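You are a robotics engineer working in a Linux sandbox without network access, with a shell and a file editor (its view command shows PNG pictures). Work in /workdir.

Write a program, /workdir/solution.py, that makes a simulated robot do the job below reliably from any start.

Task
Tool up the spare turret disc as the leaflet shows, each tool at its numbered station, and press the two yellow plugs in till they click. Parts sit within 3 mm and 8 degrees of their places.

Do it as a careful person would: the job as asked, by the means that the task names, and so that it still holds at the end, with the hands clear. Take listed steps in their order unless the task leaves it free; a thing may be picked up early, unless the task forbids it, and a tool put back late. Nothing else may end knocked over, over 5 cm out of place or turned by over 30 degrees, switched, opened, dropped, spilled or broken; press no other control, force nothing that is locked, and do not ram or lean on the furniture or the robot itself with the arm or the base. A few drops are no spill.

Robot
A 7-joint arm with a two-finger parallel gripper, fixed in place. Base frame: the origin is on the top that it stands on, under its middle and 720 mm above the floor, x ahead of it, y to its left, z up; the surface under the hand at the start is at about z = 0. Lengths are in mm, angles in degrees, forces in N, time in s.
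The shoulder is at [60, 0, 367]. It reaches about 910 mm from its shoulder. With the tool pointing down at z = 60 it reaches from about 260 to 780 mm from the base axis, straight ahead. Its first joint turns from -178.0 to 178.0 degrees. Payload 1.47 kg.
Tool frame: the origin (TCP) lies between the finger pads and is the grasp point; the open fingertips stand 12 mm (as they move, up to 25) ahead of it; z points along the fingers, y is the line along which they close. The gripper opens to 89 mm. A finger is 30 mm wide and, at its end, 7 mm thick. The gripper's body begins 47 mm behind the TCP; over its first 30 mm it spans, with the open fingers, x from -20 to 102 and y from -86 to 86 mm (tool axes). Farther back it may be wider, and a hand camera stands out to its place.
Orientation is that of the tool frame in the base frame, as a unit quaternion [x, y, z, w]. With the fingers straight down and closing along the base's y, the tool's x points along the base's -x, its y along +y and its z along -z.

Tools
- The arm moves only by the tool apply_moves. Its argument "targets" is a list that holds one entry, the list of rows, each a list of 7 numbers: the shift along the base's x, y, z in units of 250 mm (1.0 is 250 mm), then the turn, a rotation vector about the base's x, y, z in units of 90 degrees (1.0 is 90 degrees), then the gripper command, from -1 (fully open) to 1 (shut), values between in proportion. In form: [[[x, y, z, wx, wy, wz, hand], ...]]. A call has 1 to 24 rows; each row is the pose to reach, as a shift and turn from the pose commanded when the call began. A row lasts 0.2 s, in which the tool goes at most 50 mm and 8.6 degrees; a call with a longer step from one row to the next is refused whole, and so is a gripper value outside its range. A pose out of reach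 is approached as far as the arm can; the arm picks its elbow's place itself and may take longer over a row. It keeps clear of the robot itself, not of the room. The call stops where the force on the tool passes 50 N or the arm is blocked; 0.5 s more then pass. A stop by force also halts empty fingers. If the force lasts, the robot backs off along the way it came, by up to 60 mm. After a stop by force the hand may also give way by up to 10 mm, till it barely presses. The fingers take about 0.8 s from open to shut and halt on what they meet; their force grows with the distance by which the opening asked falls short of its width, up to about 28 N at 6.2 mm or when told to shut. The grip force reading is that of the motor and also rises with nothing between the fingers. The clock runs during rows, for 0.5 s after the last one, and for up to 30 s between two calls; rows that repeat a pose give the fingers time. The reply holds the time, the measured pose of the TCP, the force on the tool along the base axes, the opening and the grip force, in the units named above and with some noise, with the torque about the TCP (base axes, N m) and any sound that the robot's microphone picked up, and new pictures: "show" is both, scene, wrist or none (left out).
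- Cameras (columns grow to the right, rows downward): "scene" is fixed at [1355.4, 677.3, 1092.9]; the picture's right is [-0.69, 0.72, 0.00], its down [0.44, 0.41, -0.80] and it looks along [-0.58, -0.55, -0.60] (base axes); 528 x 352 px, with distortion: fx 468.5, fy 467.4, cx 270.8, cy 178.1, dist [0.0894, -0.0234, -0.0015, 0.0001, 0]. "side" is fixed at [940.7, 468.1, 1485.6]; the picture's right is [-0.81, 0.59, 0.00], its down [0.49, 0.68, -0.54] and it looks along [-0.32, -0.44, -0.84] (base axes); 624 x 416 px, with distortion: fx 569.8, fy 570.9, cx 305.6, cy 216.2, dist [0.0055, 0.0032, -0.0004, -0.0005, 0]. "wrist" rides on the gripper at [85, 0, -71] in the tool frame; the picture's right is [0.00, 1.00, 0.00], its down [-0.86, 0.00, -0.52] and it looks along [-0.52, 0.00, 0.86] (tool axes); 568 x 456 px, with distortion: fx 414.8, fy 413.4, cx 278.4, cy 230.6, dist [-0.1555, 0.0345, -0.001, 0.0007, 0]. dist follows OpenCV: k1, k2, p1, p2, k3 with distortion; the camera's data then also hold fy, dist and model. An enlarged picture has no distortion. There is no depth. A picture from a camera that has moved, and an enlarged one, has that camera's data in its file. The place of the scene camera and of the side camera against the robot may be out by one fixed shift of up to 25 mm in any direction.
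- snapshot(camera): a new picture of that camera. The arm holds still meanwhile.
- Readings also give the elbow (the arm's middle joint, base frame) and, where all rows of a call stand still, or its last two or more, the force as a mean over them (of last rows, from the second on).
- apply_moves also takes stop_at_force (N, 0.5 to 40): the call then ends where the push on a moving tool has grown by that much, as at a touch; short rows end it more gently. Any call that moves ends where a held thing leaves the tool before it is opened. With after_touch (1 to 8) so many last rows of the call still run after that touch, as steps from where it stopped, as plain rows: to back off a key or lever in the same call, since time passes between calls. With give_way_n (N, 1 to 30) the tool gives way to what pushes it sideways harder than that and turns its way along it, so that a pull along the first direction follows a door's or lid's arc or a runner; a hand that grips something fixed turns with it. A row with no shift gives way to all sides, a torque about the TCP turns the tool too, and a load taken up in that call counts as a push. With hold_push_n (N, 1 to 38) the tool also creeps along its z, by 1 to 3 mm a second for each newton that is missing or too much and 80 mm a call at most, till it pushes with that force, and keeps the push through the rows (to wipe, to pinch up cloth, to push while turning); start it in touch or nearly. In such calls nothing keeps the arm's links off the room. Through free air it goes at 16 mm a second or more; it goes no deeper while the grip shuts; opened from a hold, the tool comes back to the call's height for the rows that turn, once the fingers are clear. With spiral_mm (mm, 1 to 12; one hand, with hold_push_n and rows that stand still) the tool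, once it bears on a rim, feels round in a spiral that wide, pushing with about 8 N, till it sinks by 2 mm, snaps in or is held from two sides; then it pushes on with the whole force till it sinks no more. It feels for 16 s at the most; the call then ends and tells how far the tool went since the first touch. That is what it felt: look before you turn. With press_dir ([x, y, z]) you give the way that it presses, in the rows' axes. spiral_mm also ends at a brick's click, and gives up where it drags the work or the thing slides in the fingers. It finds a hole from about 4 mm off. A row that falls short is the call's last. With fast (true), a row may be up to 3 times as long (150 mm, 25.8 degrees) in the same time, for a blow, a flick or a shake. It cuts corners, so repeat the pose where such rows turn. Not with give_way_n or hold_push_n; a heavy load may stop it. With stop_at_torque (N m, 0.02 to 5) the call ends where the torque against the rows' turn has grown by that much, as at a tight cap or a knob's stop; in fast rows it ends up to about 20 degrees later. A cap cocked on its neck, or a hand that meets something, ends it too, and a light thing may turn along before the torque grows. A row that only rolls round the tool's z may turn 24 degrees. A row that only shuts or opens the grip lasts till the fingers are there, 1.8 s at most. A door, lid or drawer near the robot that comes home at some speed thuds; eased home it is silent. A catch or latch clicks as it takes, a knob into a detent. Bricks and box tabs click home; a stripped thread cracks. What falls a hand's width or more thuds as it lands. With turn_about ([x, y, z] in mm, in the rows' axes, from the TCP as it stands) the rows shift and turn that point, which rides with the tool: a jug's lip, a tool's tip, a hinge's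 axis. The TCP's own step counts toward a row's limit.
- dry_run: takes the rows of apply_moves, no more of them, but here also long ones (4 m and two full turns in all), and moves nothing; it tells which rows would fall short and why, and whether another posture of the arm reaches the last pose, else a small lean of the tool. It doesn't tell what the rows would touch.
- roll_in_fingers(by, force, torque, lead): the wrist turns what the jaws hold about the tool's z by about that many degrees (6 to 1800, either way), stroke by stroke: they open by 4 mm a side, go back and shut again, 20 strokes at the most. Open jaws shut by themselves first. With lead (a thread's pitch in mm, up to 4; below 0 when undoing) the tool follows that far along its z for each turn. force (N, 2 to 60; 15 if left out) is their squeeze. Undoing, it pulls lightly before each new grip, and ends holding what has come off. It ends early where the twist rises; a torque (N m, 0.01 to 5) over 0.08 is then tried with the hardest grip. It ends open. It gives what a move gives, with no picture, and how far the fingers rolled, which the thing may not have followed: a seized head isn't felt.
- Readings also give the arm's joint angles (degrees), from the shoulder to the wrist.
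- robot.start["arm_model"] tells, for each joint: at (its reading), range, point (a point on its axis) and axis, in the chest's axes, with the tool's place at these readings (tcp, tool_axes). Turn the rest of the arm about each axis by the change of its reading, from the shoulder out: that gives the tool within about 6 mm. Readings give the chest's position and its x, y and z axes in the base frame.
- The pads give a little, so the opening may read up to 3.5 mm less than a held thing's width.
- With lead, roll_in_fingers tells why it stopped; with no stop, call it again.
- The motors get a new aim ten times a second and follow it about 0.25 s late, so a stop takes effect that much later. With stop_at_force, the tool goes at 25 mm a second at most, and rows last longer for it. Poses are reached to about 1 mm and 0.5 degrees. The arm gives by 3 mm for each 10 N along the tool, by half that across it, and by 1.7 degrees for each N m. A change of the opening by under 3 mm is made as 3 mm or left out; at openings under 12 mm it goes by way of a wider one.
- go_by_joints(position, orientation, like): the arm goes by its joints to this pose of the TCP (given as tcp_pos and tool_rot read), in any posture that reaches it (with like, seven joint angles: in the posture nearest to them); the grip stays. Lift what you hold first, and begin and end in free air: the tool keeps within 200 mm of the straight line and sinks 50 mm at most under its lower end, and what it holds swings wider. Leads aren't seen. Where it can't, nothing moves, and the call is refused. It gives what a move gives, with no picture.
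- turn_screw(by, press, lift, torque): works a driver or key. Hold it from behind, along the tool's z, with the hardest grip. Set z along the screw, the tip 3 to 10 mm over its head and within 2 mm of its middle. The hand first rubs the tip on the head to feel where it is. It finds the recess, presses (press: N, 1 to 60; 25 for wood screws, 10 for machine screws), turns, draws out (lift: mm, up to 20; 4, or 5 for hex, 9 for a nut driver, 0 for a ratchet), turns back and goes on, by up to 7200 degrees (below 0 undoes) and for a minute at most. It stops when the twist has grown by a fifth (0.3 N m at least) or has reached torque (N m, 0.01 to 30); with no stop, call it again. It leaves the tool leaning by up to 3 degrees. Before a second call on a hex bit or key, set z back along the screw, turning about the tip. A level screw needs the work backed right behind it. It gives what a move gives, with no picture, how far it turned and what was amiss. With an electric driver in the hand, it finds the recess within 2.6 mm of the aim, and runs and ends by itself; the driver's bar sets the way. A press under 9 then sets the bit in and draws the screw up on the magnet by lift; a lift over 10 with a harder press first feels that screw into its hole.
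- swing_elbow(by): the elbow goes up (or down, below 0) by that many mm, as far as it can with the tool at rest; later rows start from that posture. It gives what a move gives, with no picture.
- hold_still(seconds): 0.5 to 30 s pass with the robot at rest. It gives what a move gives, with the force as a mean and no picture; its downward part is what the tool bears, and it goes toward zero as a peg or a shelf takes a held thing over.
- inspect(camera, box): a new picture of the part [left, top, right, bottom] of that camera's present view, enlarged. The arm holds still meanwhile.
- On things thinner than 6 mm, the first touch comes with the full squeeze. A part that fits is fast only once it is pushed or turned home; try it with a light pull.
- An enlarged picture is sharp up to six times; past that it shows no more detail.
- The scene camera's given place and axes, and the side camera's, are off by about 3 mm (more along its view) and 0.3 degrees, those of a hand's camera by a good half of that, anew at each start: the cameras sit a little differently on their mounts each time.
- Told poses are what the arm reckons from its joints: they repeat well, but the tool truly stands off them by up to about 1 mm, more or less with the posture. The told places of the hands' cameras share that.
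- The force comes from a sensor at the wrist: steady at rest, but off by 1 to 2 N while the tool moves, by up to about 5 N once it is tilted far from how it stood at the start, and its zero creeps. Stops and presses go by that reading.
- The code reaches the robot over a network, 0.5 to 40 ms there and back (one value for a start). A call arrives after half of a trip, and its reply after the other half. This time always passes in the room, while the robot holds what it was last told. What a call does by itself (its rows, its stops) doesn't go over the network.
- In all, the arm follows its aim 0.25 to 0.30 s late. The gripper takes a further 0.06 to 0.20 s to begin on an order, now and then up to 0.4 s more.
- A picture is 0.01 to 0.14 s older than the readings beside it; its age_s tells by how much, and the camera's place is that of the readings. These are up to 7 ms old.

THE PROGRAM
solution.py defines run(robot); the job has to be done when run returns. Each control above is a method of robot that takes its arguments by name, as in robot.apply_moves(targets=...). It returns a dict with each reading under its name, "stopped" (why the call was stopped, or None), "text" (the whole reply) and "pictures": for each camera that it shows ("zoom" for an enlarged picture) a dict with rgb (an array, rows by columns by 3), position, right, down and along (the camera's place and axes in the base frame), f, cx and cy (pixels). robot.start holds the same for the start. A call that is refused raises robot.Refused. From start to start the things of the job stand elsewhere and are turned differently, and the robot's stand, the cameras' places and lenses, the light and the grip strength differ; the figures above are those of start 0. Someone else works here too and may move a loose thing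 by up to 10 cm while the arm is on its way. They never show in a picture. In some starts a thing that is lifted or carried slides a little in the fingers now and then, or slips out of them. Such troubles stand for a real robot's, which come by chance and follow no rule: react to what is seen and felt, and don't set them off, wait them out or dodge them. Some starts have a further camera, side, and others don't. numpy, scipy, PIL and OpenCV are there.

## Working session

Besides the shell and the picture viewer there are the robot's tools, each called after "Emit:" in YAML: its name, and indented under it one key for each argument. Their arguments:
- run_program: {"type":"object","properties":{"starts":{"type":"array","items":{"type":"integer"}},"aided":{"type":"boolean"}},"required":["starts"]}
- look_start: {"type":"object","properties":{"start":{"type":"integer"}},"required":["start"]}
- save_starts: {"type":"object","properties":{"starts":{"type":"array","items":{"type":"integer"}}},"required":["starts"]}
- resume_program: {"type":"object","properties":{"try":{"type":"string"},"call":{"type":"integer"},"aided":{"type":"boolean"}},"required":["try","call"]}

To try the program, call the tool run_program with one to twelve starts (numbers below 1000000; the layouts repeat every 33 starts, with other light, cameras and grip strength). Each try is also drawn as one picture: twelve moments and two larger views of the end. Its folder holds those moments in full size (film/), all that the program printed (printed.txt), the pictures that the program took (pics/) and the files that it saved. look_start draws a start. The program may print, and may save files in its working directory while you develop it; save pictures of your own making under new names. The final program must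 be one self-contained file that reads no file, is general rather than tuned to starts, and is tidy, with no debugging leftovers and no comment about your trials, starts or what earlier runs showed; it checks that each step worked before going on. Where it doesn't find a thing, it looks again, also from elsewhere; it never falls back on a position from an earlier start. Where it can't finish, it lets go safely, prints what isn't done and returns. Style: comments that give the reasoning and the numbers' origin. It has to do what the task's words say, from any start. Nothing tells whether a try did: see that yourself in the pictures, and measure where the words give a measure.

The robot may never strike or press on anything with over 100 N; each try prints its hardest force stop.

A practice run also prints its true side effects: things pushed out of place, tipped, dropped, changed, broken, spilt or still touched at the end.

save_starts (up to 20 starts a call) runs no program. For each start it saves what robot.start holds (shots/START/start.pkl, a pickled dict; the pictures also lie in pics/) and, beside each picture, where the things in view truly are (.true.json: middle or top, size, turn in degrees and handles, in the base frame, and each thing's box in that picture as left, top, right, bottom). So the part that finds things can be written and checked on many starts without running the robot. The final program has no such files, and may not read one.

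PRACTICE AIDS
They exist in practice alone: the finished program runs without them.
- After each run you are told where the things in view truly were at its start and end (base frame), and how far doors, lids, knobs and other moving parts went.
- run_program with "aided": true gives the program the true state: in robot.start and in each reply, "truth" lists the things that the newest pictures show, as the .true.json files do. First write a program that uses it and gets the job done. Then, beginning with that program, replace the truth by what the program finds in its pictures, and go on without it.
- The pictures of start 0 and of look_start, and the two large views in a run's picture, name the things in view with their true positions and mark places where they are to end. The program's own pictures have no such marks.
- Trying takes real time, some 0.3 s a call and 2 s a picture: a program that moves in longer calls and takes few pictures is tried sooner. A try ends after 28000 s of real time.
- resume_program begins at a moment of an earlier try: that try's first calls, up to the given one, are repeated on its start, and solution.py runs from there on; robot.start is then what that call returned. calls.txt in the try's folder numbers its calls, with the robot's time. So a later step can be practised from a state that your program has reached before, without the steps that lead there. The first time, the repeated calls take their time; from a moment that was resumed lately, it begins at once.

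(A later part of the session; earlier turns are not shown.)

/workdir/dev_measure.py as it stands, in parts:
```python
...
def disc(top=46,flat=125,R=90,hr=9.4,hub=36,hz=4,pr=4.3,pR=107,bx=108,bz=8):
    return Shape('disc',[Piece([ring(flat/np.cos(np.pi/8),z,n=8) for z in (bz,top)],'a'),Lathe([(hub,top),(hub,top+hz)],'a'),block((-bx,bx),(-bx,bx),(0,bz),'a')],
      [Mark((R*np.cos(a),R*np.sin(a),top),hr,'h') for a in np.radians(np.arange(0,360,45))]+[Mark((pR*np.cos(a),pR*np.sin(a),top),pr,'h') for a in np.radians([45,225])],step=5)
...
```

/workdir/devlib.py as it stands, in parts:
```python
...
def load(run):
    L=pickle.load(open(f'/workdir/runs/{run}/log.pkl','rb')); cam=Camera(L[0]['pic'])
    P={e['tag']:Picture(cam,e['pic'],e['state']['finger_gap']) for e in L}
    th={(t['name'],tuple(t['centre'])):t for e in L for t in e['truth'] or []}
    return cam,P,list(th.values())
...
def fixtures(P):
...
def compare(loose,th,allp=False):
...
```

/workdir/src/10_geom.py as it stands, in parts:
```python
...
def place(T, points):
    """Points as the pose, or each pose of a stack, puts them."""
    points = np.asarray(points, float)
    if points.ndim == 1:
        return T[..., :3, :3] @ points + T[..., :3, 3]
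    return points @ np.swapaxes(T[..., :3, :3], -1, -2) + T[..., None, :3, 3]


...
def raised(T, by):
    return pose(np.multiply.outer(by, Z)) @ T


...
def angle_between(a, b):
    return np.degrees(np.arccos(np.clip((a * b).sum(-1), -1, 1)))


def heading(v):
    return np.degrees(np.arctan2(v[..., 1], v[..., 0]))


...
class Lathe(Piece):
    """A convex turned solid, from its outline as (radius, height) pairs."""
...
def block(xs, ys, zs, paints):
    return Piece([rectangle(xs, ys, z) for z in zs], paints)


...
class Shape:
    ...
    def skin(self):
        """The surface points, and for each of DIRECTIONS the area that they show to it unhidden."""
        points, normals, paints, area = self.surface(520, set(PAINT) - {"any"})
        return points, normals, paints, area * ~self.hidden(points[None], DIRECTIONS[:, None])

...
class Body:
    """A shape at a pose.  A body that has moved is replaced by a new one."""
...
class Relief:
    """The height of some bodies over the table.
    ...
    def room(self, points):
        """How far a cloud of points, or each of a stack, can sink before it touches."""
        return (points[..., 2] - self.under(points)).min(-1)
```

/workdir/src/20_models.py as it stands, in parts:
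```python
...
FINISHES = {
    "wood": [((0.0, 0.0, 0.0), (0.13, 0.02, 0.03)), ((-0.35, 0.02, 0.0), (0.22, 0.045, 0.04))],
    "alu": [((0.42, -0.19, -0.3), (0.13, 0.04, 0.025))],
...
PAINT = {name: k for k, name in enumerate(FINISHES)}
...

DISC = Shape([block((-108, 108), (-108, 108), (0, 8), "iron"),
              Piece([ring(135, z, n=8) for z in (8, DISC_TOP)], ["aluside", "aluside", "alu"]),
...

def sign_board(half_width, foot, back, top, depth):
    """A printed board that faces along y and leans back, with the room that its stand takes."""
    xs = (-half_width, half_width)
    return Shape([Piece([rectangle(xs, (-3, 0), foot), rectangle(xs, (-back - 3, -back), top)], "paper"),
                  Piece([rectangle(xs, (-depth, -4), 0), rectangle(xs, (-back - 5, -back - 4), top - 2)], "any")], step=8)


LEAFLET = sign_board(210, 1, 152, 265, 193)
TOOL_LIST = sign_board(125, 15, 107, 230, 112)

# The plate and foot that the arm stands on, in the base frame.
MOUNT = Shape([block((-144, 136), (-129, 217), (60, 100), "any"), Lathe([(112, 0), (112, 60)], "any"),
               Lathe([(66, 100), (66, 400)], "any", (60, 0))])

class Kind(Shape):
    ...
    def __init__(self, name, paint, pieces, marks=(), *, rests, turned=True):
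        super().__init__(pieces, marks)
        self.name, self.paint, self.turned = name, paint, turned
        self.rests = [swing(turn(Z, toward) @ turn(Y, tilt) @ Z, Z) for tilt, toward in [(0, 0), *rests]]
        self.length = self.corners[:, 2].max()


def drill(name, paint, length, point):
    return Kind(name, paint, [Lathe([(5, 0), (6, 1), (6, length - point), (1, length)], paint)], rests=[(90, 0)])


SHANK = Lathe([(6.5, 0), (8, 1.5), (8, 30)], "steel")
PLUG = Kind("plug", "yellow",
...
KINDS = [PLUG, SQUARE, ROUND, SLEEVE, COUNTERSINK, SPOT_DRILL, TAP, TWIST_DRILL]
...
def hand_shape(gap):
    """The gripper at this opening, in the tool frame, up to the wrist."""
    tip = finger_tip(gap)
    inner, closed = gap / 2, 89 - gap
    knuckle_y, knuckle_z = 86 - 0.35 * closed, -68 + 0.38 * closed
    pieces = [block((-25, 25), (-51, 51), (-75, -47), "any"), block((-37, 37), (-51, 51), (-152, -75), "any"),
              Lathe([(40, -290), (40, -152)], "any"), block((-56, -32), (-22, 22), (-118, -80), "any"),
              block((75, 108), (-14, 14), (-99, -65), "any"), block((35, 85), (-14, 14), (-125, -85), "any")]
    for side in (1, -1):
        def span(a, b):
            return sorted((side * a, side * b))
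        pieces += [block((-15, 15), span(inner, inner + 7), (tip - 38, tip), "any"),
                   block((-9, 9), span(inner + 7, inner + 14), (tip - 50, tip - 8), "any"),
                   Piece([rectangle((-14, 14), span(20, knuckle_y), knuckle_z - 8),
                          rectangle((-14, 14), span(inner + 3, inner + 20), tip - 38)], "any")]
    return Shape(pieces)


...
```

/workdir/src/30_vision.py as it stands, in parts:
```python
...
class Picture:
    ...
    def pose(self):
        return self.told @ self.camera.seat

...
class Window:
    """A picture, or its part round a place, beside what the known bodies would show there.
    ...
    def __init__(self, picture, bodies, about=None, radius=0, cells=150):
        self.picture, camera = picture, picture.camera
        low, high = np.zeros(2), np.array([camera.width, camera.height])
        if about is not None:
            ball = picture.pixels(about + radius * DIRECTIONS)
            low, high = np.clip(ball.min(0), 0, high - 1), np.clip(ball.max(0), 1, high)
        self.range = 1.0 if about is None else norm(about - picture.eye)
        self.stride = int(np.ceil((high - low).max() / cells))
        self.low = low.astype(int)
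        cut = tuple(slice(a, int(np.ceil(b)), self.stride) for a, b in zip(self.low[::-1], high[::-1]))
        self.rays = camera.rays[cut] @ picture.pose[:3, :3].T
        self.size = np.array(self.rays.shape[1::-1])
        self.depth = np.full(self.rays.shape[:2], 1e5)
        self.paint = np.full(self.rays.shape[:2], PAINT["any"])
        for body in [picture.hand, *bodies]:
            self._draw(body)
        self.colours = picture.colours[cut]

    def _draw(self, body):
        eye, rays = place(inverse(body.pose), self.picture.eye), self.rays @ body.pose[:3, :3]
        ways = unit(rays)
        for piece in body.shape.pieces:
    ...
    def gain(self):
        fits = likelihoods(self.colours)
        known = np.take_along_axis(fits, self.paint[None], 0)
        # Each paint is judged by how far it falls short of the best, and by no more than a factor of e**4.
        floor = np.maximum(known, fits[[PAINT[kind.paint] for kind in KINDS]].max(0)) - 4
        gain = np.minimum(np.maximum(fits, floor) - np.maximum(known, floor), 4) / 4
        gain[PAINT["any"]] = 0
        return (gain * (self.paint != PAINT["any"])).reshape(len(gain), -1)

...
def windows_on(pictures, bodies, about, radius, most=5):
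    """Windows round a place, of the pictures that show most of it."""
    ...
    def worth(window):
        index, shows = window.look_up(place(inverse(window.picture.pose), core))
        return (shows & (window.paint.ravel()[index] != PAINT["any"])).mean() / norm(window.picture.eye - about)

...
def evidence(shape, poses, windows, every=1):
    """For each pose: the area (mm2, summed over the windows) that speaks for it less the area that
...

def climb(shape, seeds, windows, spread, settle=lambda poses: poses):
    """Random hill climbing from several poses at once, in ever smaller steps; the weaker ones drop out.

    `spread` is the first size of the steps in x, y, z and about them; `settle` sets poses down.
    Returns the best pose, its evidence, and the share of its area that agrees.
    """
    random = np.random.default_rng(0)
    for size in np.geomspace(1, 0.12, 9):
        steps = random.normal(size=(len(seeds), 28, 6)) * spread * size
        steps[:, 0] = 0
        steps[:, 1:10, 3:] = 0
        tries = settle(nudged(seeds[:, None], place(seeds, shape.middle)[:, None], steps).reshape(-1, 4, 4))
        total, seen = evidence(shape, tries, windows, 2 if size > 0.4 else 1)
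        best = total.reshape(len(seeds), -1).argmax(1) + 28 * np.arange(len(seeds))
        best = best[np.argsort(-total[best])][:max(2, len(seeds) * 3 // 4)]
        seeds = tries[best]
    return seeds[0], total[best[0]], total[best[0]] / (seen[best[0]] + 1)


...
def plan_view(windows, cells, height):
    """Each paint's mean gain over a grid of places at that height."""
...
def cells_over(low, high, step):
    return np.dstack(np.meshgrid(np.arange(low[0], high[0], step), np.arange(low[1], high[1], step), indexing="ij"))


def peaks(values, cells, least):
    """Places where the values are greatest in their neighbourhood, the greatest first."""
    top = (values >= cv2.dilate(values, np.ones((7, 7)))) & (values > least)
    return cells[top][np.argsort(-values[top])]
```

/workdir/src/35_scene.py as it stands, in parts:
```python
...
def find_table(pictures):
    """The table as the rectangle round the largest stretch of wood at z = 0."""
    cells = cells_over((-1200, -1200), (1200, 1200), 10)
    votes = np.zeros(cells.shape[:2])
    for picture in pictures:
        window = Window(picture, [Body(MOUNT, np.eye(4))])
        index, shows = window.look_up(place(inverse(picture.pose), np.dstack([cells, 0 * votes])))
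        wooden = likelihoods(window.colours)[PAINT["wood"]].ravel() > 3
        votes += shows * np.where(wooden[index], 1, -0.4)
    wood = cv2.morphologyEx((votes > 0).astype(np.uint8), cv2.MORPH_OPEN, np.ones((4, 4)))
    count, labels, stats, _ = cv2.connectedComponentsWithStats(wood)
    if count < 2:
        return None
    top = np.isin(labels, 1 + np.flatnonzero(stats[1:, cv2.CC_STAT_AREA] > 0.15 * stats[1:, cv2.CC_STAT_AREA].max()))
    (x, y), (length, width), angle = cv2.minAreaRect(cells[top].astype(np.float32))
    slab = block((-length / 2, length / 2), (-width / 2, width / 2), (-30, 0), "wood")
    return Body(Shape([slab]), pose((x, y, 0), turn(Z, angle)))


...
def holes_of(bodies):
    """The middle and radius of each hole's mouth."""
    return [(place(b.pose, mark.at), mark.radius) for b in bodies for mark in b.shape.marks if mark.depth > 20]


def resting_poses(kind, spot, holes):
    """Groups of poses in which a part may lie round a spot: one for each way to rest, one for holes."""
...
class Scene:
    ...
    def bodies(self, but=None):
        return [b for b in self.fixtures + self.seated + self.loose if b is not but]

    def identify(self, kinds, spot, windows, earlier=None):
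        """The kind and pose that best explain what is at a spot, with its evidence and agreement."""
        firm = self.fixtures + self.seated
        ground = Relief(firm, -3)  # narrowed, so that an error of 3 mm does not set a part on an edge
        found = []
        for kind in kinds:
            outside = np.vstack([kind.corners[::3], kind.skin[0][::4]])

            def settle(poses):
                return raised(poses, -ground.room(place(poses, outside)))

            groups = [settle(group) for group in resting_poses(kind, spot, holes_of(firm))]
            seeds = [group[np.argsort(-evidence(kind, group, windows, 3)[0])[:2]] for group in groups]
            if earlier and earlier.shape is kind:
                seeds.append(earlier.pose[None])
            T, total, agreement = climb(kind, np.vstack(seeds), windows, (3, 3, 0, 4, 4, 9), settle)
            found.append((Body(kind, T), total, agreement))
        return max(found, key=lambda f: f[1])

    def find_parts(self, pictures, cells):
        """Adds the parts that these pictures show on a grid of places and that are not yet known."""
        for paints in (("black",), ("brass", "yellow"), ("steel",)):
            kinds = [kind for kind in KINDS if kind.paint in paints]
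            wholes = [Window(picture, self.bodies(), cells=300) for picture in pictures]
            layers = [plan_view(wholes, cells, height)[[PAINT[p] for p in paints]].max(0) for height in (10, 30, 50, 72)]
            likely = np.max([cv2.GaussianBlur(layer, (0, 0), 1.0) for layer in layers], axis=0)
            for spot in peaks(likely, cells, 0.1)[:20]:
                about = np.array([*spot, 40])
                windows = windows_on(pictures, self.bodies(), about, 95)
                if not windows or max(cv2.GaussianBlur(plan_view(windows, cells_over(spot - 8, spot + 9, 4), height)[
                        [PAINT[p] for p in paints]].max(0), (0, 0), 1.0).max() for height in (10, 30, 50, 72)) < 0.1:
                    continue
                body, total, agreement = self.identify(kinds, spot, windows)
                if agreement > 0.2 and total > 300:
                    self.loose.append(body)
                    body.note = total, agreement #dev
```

View /workdir/v/m.png

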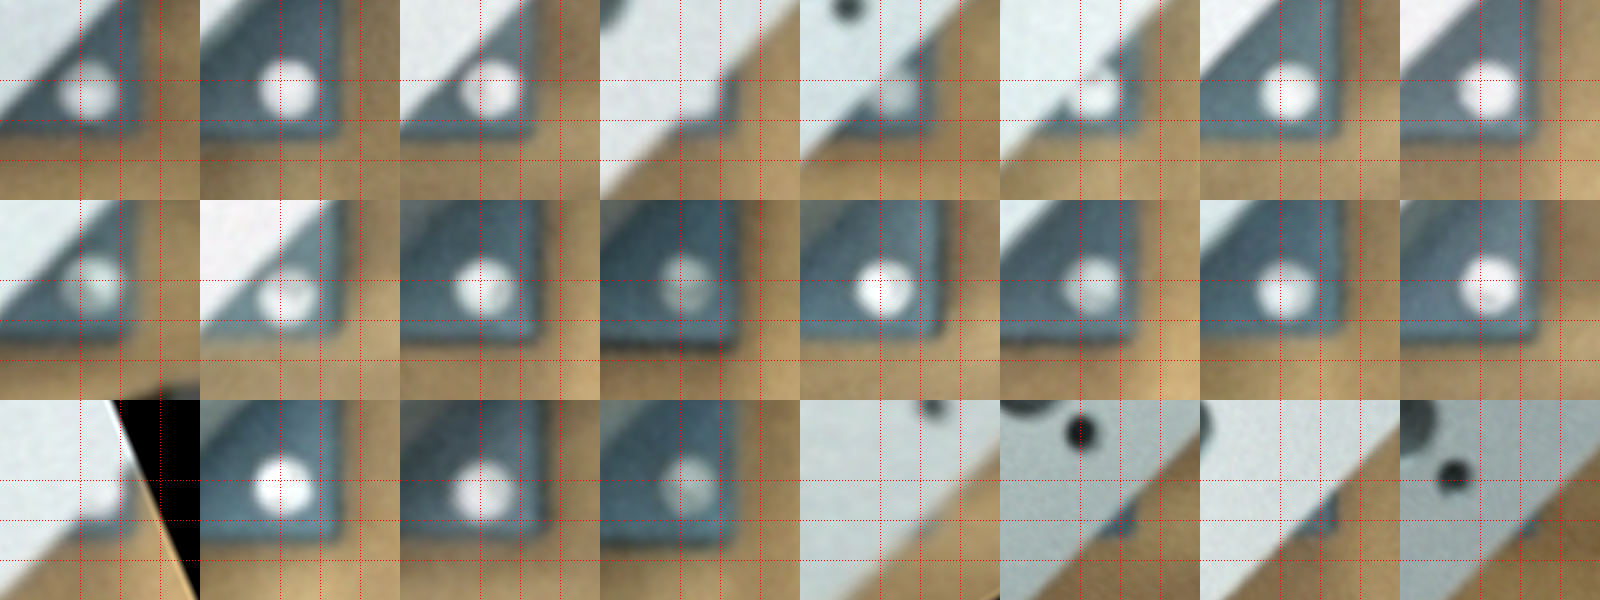

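```bash
cd /workdir; python3 - <<'E'
s=open('src/20_models.py').read()
s=s.replace("block((-108, 108), (-108, 108), (0, 8)","block((-114, 114), (-114, 114), (0, 8)")
s=s.replace('''((-0.35, 0.02, 0.0), (0.22, 0.045, 0.04))],''','''((-0.35, 0.01, -0.02), (0.22, 0.045, 0.045))],''')
s=s.replace('''block((-144, 136), (-129, 217), (60, 100), "any"), Lathe([(112, 0), (112, 60)], "any"),
               Lathe(''','''block((-148, 139), (-134, 221), (0, 102), "any"), Lathe(''')
s=s.replace("block((-9, 9), span(inner + 7, inner + 14)","block((-11, 11), span(inner + 7, inner + 14.5)")
s=s.replace("def sign_board(half_width, foot, back, top, depth):","def sign_board(half_width, foot, back, top, depth, toe):")
s=s.replace('''top - 2)], "any")], step=8)''','''top - 2)], "any"),
                  block(xs, (-depth, toe), (0, foot), "any")], step=8)''')
s=s.replace("sign_board(210, 1, 152, 265, 193)","sign_board(210, 1, 152, 265, 193, 0)").replace("sign_board(125, 15, 107, 230, 112)","sign_board(125, 15, 107, 230, 125, 15)")
open('src/20_models.py','w').write(s)
s=open('src/30_vision.py').read()
s=s.replace('''        self.colours = picture.colours[cut]
''','''        self.colours = picture.colours[cut]
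        # Where two paints meet, the pixels are a blend and tell nothing.
        labels, brush = self.paint.astype(np.uint8), np.ones((3 if self.stride > 1 else 4,) * 2)
        self.telling = ((cv2.erode(labels, brush) == cv2.dilate(labels, brush)) & (labels != PAINT["any"])).ravel()
''')
s=s.replace('''(gain * (self.paint != PAINT["any"])).reshape(len(gain), -1)''','''gain.reshape(len(gain), -1) * self.telling''')
s=s.replace('''(window.paint.ravel()[index] != PAINT["any"])''','window.telling[index]').replace('''window.paint.ravel()[index] != PAINT["any"]''','window.telling[index]')
open('src/30_vision.py','w').write(s)
s=open('src/35_scene.py').read()
s=s.replace('''    slab = block((-length / 2, length / 2), (-width / 2, width / 2), (-30, 0), "wood")''','''    length, width = length / 2 - 30, width / 2 - 30  # short of the edges, where the floor shows
    slab = block((-length, length), (-width, width), (-30, 0), "wood")''')
a=s.index('    def identify')
s=s[:a]+'''    def identify(self, kinds, spot, windows, earlier=None):
        """The kind and pose that best explain what is at a spot, with its evidence and agreement."""
        firm = self.fixtures + self.seated
        ground = Relief(firm, -3)  # narrowed, so that an error of 3 mm does not set a part on an edge
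        found = []
        for kind in kinds:
            outside = np.vstack([kind.corners[::3], kind.skin[0][::4]])

            def settle(poses):
                return raised(poses, -ground.room(place(poses, outside)))

            seeds = [earlier.pose[None]] if earlier and earlier.shape is kind else []
            for group in map(settle, resting_poses(kind, spot, holes_of(firm))):
                seeds.append(group[np.argsort(-evidence(kind, group, windows, 3)[0])[:2]])
            T, total, agreement = climb(kind, np.vstack(seeds), windows, (3, 3, 0, 4, 4, 9), settle, kind.oddness)
            found.append((Body(kind, T), total, agreement))
        return max(found, key=lambda f: f[1])

    def find_parts(self, pictures, cells):
        """Adds the parts that these pictures show on a grid of places and that are not yet known.

        Plain paints come first; steel mirrors what is round it, so it is sought in what is left.
        """
        def likely(windows, cells):
            layers = [plan_view(windows, cells, height)[[PAINT[p] for p in paints]].max(0) for height in (10, 30, 50, 72)]
            return np.max([cv2.GaussianBlur(layer, (0, 0), 1.0) for layer in layers], axis=0)

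        for paints, rivals in ((["brass", "yellow"], []), (["black"], ["steel"]), (["steel"], [])):
            kinds = [kind for kind in KINDS if kind.paint in paints + rivals]
            wholes = [Window(picture, self.bodies(), cells=300) for picture in pictures]
            for spot in peaks(likely(wholes, cells), cells, 0.15)[:16]:
                windows = windows_on(pictures, self.bodies(), np.array([*spot, 40]), 95)
                if windows and likely(windows, cells_over(spot - 8, spot + 9, 4)).max() > 0.15:
                    body, total, agreement = self.identify(kinds, spot, windows)
                    if agreement > 0.2 and total > 300:
                        self.loose.append(body)
                        body.note = total, agreement #dev
'''
open('src/35_scene.py','w').write(s)
s=open('src/30_vision.py').read()
s=s.replace("settle=lambda poses: poses):","settle=lambda poses: poses, oddness=lambda poses: 0):")
s=s.replace('''        best = total.reshape''','''        total -= oddness(tries) * abs(total)
        best = total.reshape''')
open('src/30_vision.py','w').write(s)
s=open('src/20_models.py').read()
s=s.replace('''        self.length = self.corners[:, 2].max()
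''','''        self.length = self.corners[:, 2].max()

    def oddness(self, poses):
        """The share of its evidence that a pose forfeits: most parts stand upright, and few are between rests."""
        off = angle_between(poses[:, None, 2, :3], np.array(self.rests)[:, 2]) if not self.turned else abs(
            angle_between(poses[:, None, 2, :3], Z) - angle_between(np.array(self.rests)[:, 2], Z))
        return 0.06 * (off[:, 0] > 20) + np.minimum(off.min(1), 10) / 200
''')
open('src/20_models.py','w').write(s)
E
cat > t2.py <<'E'
from devlib import *
for r in sorted(glob.glob('runs/011_*'))[int(sys.argv[1])::2]:
    cam,P,th=load(r[5:]); sc,pics,cal,cells=fixtures(P); t=time.time()
    sc.find_parts(pics+cal,cells)
    print(r,'disc',heading(sc.disc.pose[:3,0]).round(1),round(sc.marg,2),round(time.time()-t,1),'\n   '+'\n   '.join(compare(sc.loose,th)))
E
cat > both.sh <<'E'
export OMP_NUM_THREADS=1 OPENBLAS_NUM_THREADS=1; python3 $1 0 > /tmp/a 2>&1 & python3 $1 1 > /tmp/b 2>&1; wait; cat /tmp/a /tmp/b
E
bash both.sh t2.py
```

```text
runs/011_start0 disc 90.1 0.33 20.1 
   round holder [ 754 -137   32] e[ 1.8 -3.   0.4] T4/0 dy0 [3058.59    0.64]
   EXTRA countersink [ 433. -259.   12.] [390.11   0.21]
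runs/011_start14 disc 135.1 0.34 20.5 
   round holder [745 358  32] e[ 4.  -1.1  0.4] T5/0 dy0 [2390.92    0.7 ]
   square holder [498 436  33] e[-1.3 -0.6  0.4] T2/0 dy7 [3321.78    0.58]
runs/011_start2 disc 89.9 0.33 19.9 
   EXTRA thread tap [-257.  102.   51.] [478.76   0.93]
runs/011_start25 disc 134.8 0.34 17.7 
   plug [642 303  39] e[0.8 0.4 2.9] T10/0 dy0 [916.95   0.84]
runs/011_start3 disc 90.1 0.32 20.1 
   EXTRA spot drill [  52. -269.    6.] [321.42   0.33]
   EXTRA spot drill [-109. -639.   27.] [399.75   0.27]
runs/011_start5 disc 135.3 0.32 20.0 
   square holder [411 315  14] e[-2.7 -4.2 -0.8] T54/54 dy0 [6610.47    0.59]
runs/011_start13 disc 89.9 0.32 21.3 
   square holder [ 656 -437   33] e[-0.  -3.6  1.6] T6/0 dy1 [3234.67    0.75]
   WRONG spot drill for square holder [ 535 -358   33] e[7.9 4.8 5.9] T19/0 dy-67 [434.87   0.51]
   EXTRA square holder [ 522. -381.   33.] [6488.09    0.62]
   EXTRA spot drill [ 431. -265.    7.] [322.52   0.31]
   EXTRA countersink [  43. -639.   49.] [421.34   0.25]
runs/011_start15 disc 135.1 0.33 20.4 
   
runs/011_start21 disc 90.0 0.33 20.8 
   EXTRA thread tap [-227.  111.   51.] [402.96   0.64]
runs/011_start27 disc 89.9 0.31 20.4 
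   square holder [ 498 -285   38] e[-4.4 -3.1  0.8] T1/6 dy-0 [7426.66    0.83]
   plug [ 734 -290   39] e[-0.6 -2.8 -0.3] T173/0 dy0 [1072.63    0.8 ]
runs/011_start4 disc 90.0 0.31 21.8 
   WRONG square holder for round holder [480 -10  32] e[ -1.8 -24.7   1.1] T1/0 dy0 [6513.4     0.58]
   plug [ 518 -290   39] e[-1.2 -0.1  3.3] T12/0 dy0 [1966.85    0.78]
   plug [ 584 -290   39] e[-0.9 -1.1  3.7] T14/0 dy0 [1663.05    0.8 ]
   EXTRA spot drill [-126. -639.   30.] [639.35   0.42]
   EXTRA spot drill [ -57. -635.   22.] [437.3    0.25]
runs/011_start51 disc 89.9 0.33 23.0 
   round holder [ 684 -160   38] e[-0.3  3.  12.4] T0/0 dy0 [1881.1     0.45]
```

```bash
cd /workdir && ls && wc -l src/*.py && cat src/10_geom.py
```

```text
both.sh
dev_measure.py
devlib.py
lg.py
montage.py
pics
runs
shots
solution.py
src
start0
t1.py
t2.py
v
  314 src/10_geom.py
  133 src/20_models.py
  283 src/30_vision.py
  127 src/35_scene.py
   68 src/40_arm.py
   21 src/collect1.py
   47 src/explore_lib.py
  993 total
import itertools
from dataclasses import dataclass, field
from functools import cached_property, lru_cache

import cv2
import numpy as np
from scipy.spatial.transform import Rotation

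# Lengths are in mm, angles in degrees, forces in N.  A pose is a 4x4 matrix.

# ------------------------------------------------------------------ geometry

X, Y, Z = np.eye(3)


def pose(at=(0, 0, 0), rot=np.eye(3)):
    """One pose, or a stack of them."""
    at = np.asarray(at, float)
    T = np.zeros((*np.broadcast_shapes(at.shape[:-1], rot.shape[:-2]), 4, 4))
    T[..., :3, :3], T[..., :3, 3], T[..., 3, 3] = rot, at, 1
    return T


def turn(axis, angle=1.0):
    """The rotation about `axis` by `angle` times its length; either may be a stack."""
    vector = np.asarray(axis, float) * np.asarray(angle, float)[..., None]
    return Rotation.from_rotvec(vector.reshape(-1, 3), degrees=True).as_matrix().reshape(*vector.shape, 3)


def rotation_vector(R):
    return Rotation.from_matrix(R).as_rotvec(degrees=True)


def swing(a, b):
    """The least rotation that takes the unit vector a to b."""
    axis = np.cross(a, b)
    return turn(unit(axis) if norm(axis) > 1e-6 else Y, angle_between(a, b))


def inverse(T):
    back = np.swapaxes(T[..., :3, :3], -1, -2)
    return pose(-(back @ T[..., :3, 3:])[..., 0], back)


def place(T, points):
    """Points as the pose, or each pose of a stack, puts them."""
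    points = np.asarray(points, float)
    if points.ndim == 1:
        return T[..., :3, :3] @ points + T[..., :3, 3]
    return points @ np.swapaxes(T[..., :3, :3], -1, -2) + T[..., None, :3, 3]


def nudged(T, about, twist):
    """The pose turned round the point `about` by the rotation vector twist[3:] and shifted by twist[:3]."""
    R = turn(twist[..., 3:])
    return pose(about + twist[..., :3] - (R @ about[..., None])[..., 0], R) @ T


def raised(T, by):
    return pose(np.multiply.outer(by, Z)) @ T


def norm(v):
    return np.sqrt((v * v).sum(-1))


def unit(v):
    return v / np.maximum(norm(v), 1e-9)[..., None]


def angle_between(a, b):
    return np.degrees(np.arccos(np.clip((a * b).sum(-1), -1, 1)))


def heading(v):
    return np.degrees(np.arctan2(v[..., 1], v[..., 0]))


def wrap(angle):
    return (angle + 180) % 360 - 180


def grid(*axes):
    return np.array(list(itertools.product(*axes)), float)


def ring(radius, z, at=(0, 0), n=24):
    a = (np.arange(n) + 0.5) * 2 * np.pi / n
    return np.column_stack([at[0] + radius * np.cos(a), at[1] + radius * np.sin(a), np.full(n, z)])


def spread_directions(n):
    """Unit vectors spread evenly over the sphere, on a golden-angle spiral."""
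    z, a = 1 - (2 * np.arange(n) + 1) / n, np.arange(n) * np.pi * (3 - 5 ** 0.5)
    return np.column_stack([np.sqrt(1 - z * z) * np.cos(a), np.sqrt(1 - z * z) * np.sin(a), z])


DIRECTIONS = spread_directions(160)


class Piece:
    """A convex solid: a skin over a stack of rings, each counter-clockwise from above.

    `paints` names the finish of the bottom, of each band between two rings, and of the top.
    """
    bulge = 1.0

    def __init__(self, rings, paints):
        self.rings = rings = np.asarray(rings, float)
        paints = [paints] * (len(rings) + 1) if isinstance(paints, str) else paints
        ahead = np.roll(rings, -1, axis=1)
        quads = np.stack([rings[:-1], ahead[:-1], ahead[1:], rings[1:]], axis=2)
        self.normals = unit(np.cross(ahead[1:] - rings[:-1], rings[1:] - ahead[:-1]))
        self.caps = [unit(np.cross(r[1] - r[0], r[2] - r[1])) * s for r, s in ((rings[0], -1), (rings[-1], 1))]
        self.faces = [(rings[0][::-1], self.caps[0], paints[0]), (rings[-1], self.caps[1], paints[-1])]
        for band, normals, paint in zip(quads, self.normals, paints[1:]):
            self.faces += [(quad, normal, paint) for quad, normal in zip(band, normals)]
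        self.planes = np.array([[*normal, -normal @ corners[0]] for corners, normal, _ in self.faces]).T
        self.corners = rings.reshape(-1, 3)
        self.middle = self.corners.mean(0)
        self.radius = norm(self.corners - self.middle).max()

    def distance(self, points):
        """Signed distance; too small off the edges, which errs on the safe side."""
        return (points @ self.planes[:3] + self.planes[3]).max(-1)

    def cast(self, starts, rays):
        """How many of its lengths each ray goes till it meets the piece (inf if never), and the face met."""
        rate = rays @ self.planes[:3] + 1e-12
        reach = -(starts @ self.planes[:3] + self.planes[3]) / rate
        entries = np.where(rate < 0, reach, -np.inf)
        near, far = entries.max(-1), np.where(rate > 0, reach, np.inf).min(-1)
        return np.where((near < far) & (near > 0), near, np.inf), entries.argmax(-1)

    def edges(self):
        """Each edge's two ends and the normals of the two faces that meet there."""
        count = self.rings.shape[1]
        around = [np.tile(self.caps[0], (count, 1)), *self.normals, np.tile(self.caps[1], (count, 1))]
        for k, corners in enumerate(self.rings):
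            corners = corners + (corners - corners.mean(0)) * (self.bulge - 1)
            yield from zip(corners, np.roll(corners, -1, axis=0), around[k], around[k + 1])
        for k, normals in enumerate(self.normals):
            yield from zip(self.rings[k], self.rings[k + 1], normals, np.roll(normals, 1, axis=0))


class Lathe(Piece):
    """A convex turned solid, from its outline as (radius, height) pairs."""
    bulge = 1 / np.cos(np.pi / 24)  # puts the middles of a ring's 24 sides on the true circle

    def __init__(self, outline, paints, at=(0, 0)):
        super().__init__([ring(r, z, at) for r, z in outline], paints)
        self.at = at
        outline = np.array(outline, float)
        out = unit(np.diff(outline, axis=0)[:, ::-1] * [1, -1])
        self.lines = [(*n, -n @ p) for n, p in zip(out, outline)]
        self.low, self.high = outline[0, 1], outline[-1, 1]

    def distance(self, points):
        r, z = np.hypot(points[..., 0] - self.at[0], points[..., 1] - self.at[1]), points[..., 2]
        d = np.maximum(self.low - z, z - self.high)
        for nr, nz, offset in self.lines:
            d = np.maximum(d, nr * r + nz * z + offset)
        return d


def prism(outline, low, high, paints):
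    return Piece([[(x, y, z) for x, y in outline] for z in (low, high)], paints)


def rectangle(xs, ys, z):
    return [(xs[0], ys[0], z), (xs[1], ys[0], z), (xs[1], ys[1], z), (xs[0], ys[1], z)]


def block(xs, ys, zs, paints):
    return Piece([rectangle(xs, ys, z) for z in zs], paints)


@dataclass
class Mark:
    """A round patch on an upper face: a screw head, a chamfer or, with a depth, a hole."""
    at: tuple
    radius: float
    paint: str
    depth: float = 0

    def covers(self, points):
        off = points - self.at
        return (norm(off[..., :2]) < self.radius) & (abs(off[..., 2]) < 1)


class Shape:
    """Convex pieces and marks, with the points on their edges and faces that pictures are matched to."""

    def __init__(self, pieces, marks=(), step=2.5):
        self.pieces, self.marks, self.step = pieces, marks, step
        self.corners = np.vstack([p.corners for p in pieces])
        self.middle = (self.corners.min(0) + self.corners.max(0)) / 2
        self.radius = norm(self.corners - self.middle).max()

    def distance(self, points):
        return np.min([p.distance(points) for p in self.pieces], axis=0)

    def hidden(self, points, ways):
        """Which points the shape itself hides from someone looking back along `ways`."""
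        steps = np.geomspace(1.2, 2 * self.radius, 14)
        return self.distance(points[..., None, :] + steps[:, None] * ways[..., None, :]).min(-1) < -0.25

    def marked(self, points, paints):
        for mark in self.marks:
            paints = np.where(mark.covers(points), PAINT[mark.paint], paints)
        return paints

    def surface(self, count, paints):
        """Evenly strewn points of the outside: places, normals, paints, and the area that each stands for."""
        fans = [(corners[0], b, c, normal, np.full(3, PAINT[paint])) for piece in self.pieces
                for corners, normal, paint in piece.faces if paint in paints for b, c in zip(corners[1:], corners[2:])]
        a, b, c, normals, paints = np.array(fans).transpose(1, 0, 2)
        areas = np.cumsum(norm(np.cross(b - a, c - a))) / 2
        along = (np.arange(count) + 0.5) / count * areas[-1]
        k = np.searchsorted(areas, along)
        out = np.sqrt((areas[k] - along) / np.diff(areas, prepend=0)[k])[:, None]
        across = (np.arange(count) * 0.618034 % 1)[:, None]
        points = a[k] + out * ((b - a)[k] + across * (c - b)[k])
        keep = self.distance(points + 0.3 * normals[k]) > 0
        paints = self.marked(points, paints[k, 0].astype(int))
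        return points[keep], normals[k][keep], paints[keep], areas[-1] / count

    @cached_property
    def skin(self):
        """The surface points, and for each of DIRECTIONS the area that they show to it unhidden."""
        points, normals, paints, area = self.surface(520, set(PAINT) - {"any"})
        return points, normals, paints, area * ~self.hidden(points[None], DIRECTIONS[:, None])

    @cached_property
    def edge_rows(self):
        edges = [edge for piece in self.pieces if piece.faces[1][2] != "any" for edge in piece.edges()]
        for mark in self.marks:
            rim = ring(mark.radius * Lathe.bulge, mark.at[2], mark.at)
            edges += [(a, b, Z, Z) for a, b in zip(rim, np.roll(rim, -1, axis=0))]
        rows = []
        for a, b, one, other in edges:
            length = norm(b - a)
            count = int(length / self.step + 0.71) or 1
            # Facets of a round face meet at 15 degrees; they show as an edge only in outline.
            crease = not 1e-3 < angle_between(one, other) < 20
            rows += [[*(a + (b - a) * (k + 0.5) / count), *((b - a) / length), *one, *other, crease, length / count]
                     for k in range(count)]
        return np.array(rows)

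    def seen_edges(self, eye):
        """Points, directions and lengths of the edges that show from `eye`, in the shape's frame."""
        rows = self.edge_rows
        ways = unit(eye - rows[:, :3])
        one, other = (ways * rows[:, 6:9]).sum(1), (ways * rows[:, 9:12]).sum(1)
        shows = (one * other < 0) | ((rows[:, 12] > 0) & (np.maximum(one, other) > 0))
        rows, ways = rows[shows], ways[shows]
        rows = rows[~self.hidden(rows[:, :3], ways)]
        return rows[:, :3], rows[:, 3:6], rows[:, 13]


@dataclass(eq=False)
class Body:
    """A shape at a pose.  A body that has moved is replaced by a new one."""
    shape: Shape
    pose: np.ndarray
    patches: dict = field(default_factory=dict)

    @property
    def middle(self):
        return place(self.pose, self.shape.middle)

    def patch(self, margin):
        """Its height on a 1 mm grid, widened by `margin` (narrowed if below 0), and that grid's first cell."""
        if 0 not in self.patches:
            corners = place(self.pose, self.shape.corners)[:, :2]
            low, high = np.floor(corners.min(0)).astype(int), np.ceil(corners.max(0)).astype(int) + 1
            sky = 1000.0
            starts = place(inverse(self.pose), np.dstack([*np.mgrid[low[0]:high[0], low[1]:high[1]], np.full(high - low, sky)]))
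            down = -self.pose[2, :3]
            fall = np.minimum(np.min([piece.cast(starts, down)[0] for piece in self.shape.pieces], axis=0), sky)
            heights = sky - fall
            for mark in self.shape.marks:
                heights[mark.covers(starts + fall[..., None] * down)] -= mark.depth
            self.patches[0] = heights.astype(np.float32), low
        if margin not in self.patches:
            (heights, low), pad = self.patches[0], abs(margin)
            brush = cv2.getStructuringElement(cv2.MORPH_ELLIPSE, (2 * pad + 1,) * 2)
            self.patches[margin] = (cv2.dilate if margin > 0 else cv2.erode)(np.pad(heights, pad), brush), low - pad
        return self.patches[margin]


class Relief:
    """The height of some bodies over the table.

    Near things the hand only ever moves straight up and down, so whatever is above it is clear all the way.
    """
    HALF = 1300

    def __init__(self, bodies, margin=0):
        self.heights = np.zeros((2 * self.HALF,) * 2, np.float32)
        for body in bodies:
            patch, low = body.patch(margin)
            a, b = np.clip([low + self.HALF, low + self.HALF + patch.shape], 0, 2 * self.HALF)
            skip = np.maximum(-low - self.HALF, 0)
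            there = self.heights[a[0]:b[0], a[1]:b[1]]
            np.maximum(there, patch[skip[0]:skip[0] + there.shape[0], skip[1]:skip[1] + there.shape[1]], out=there)

    def under(self, points):
        cell = np.clip(points[..., :2] + (self.HALF + 0.5), 0, 2 * self.HALF - 1).astype(int)
        return self.heights[cell[..., 0], cell[..., 1]]

    def room(self, points):
        """How far a cloud of points, or each of a stack, can sink before it touches."""
        return (points[..., 2] - self.under(points)).min(-1)
```

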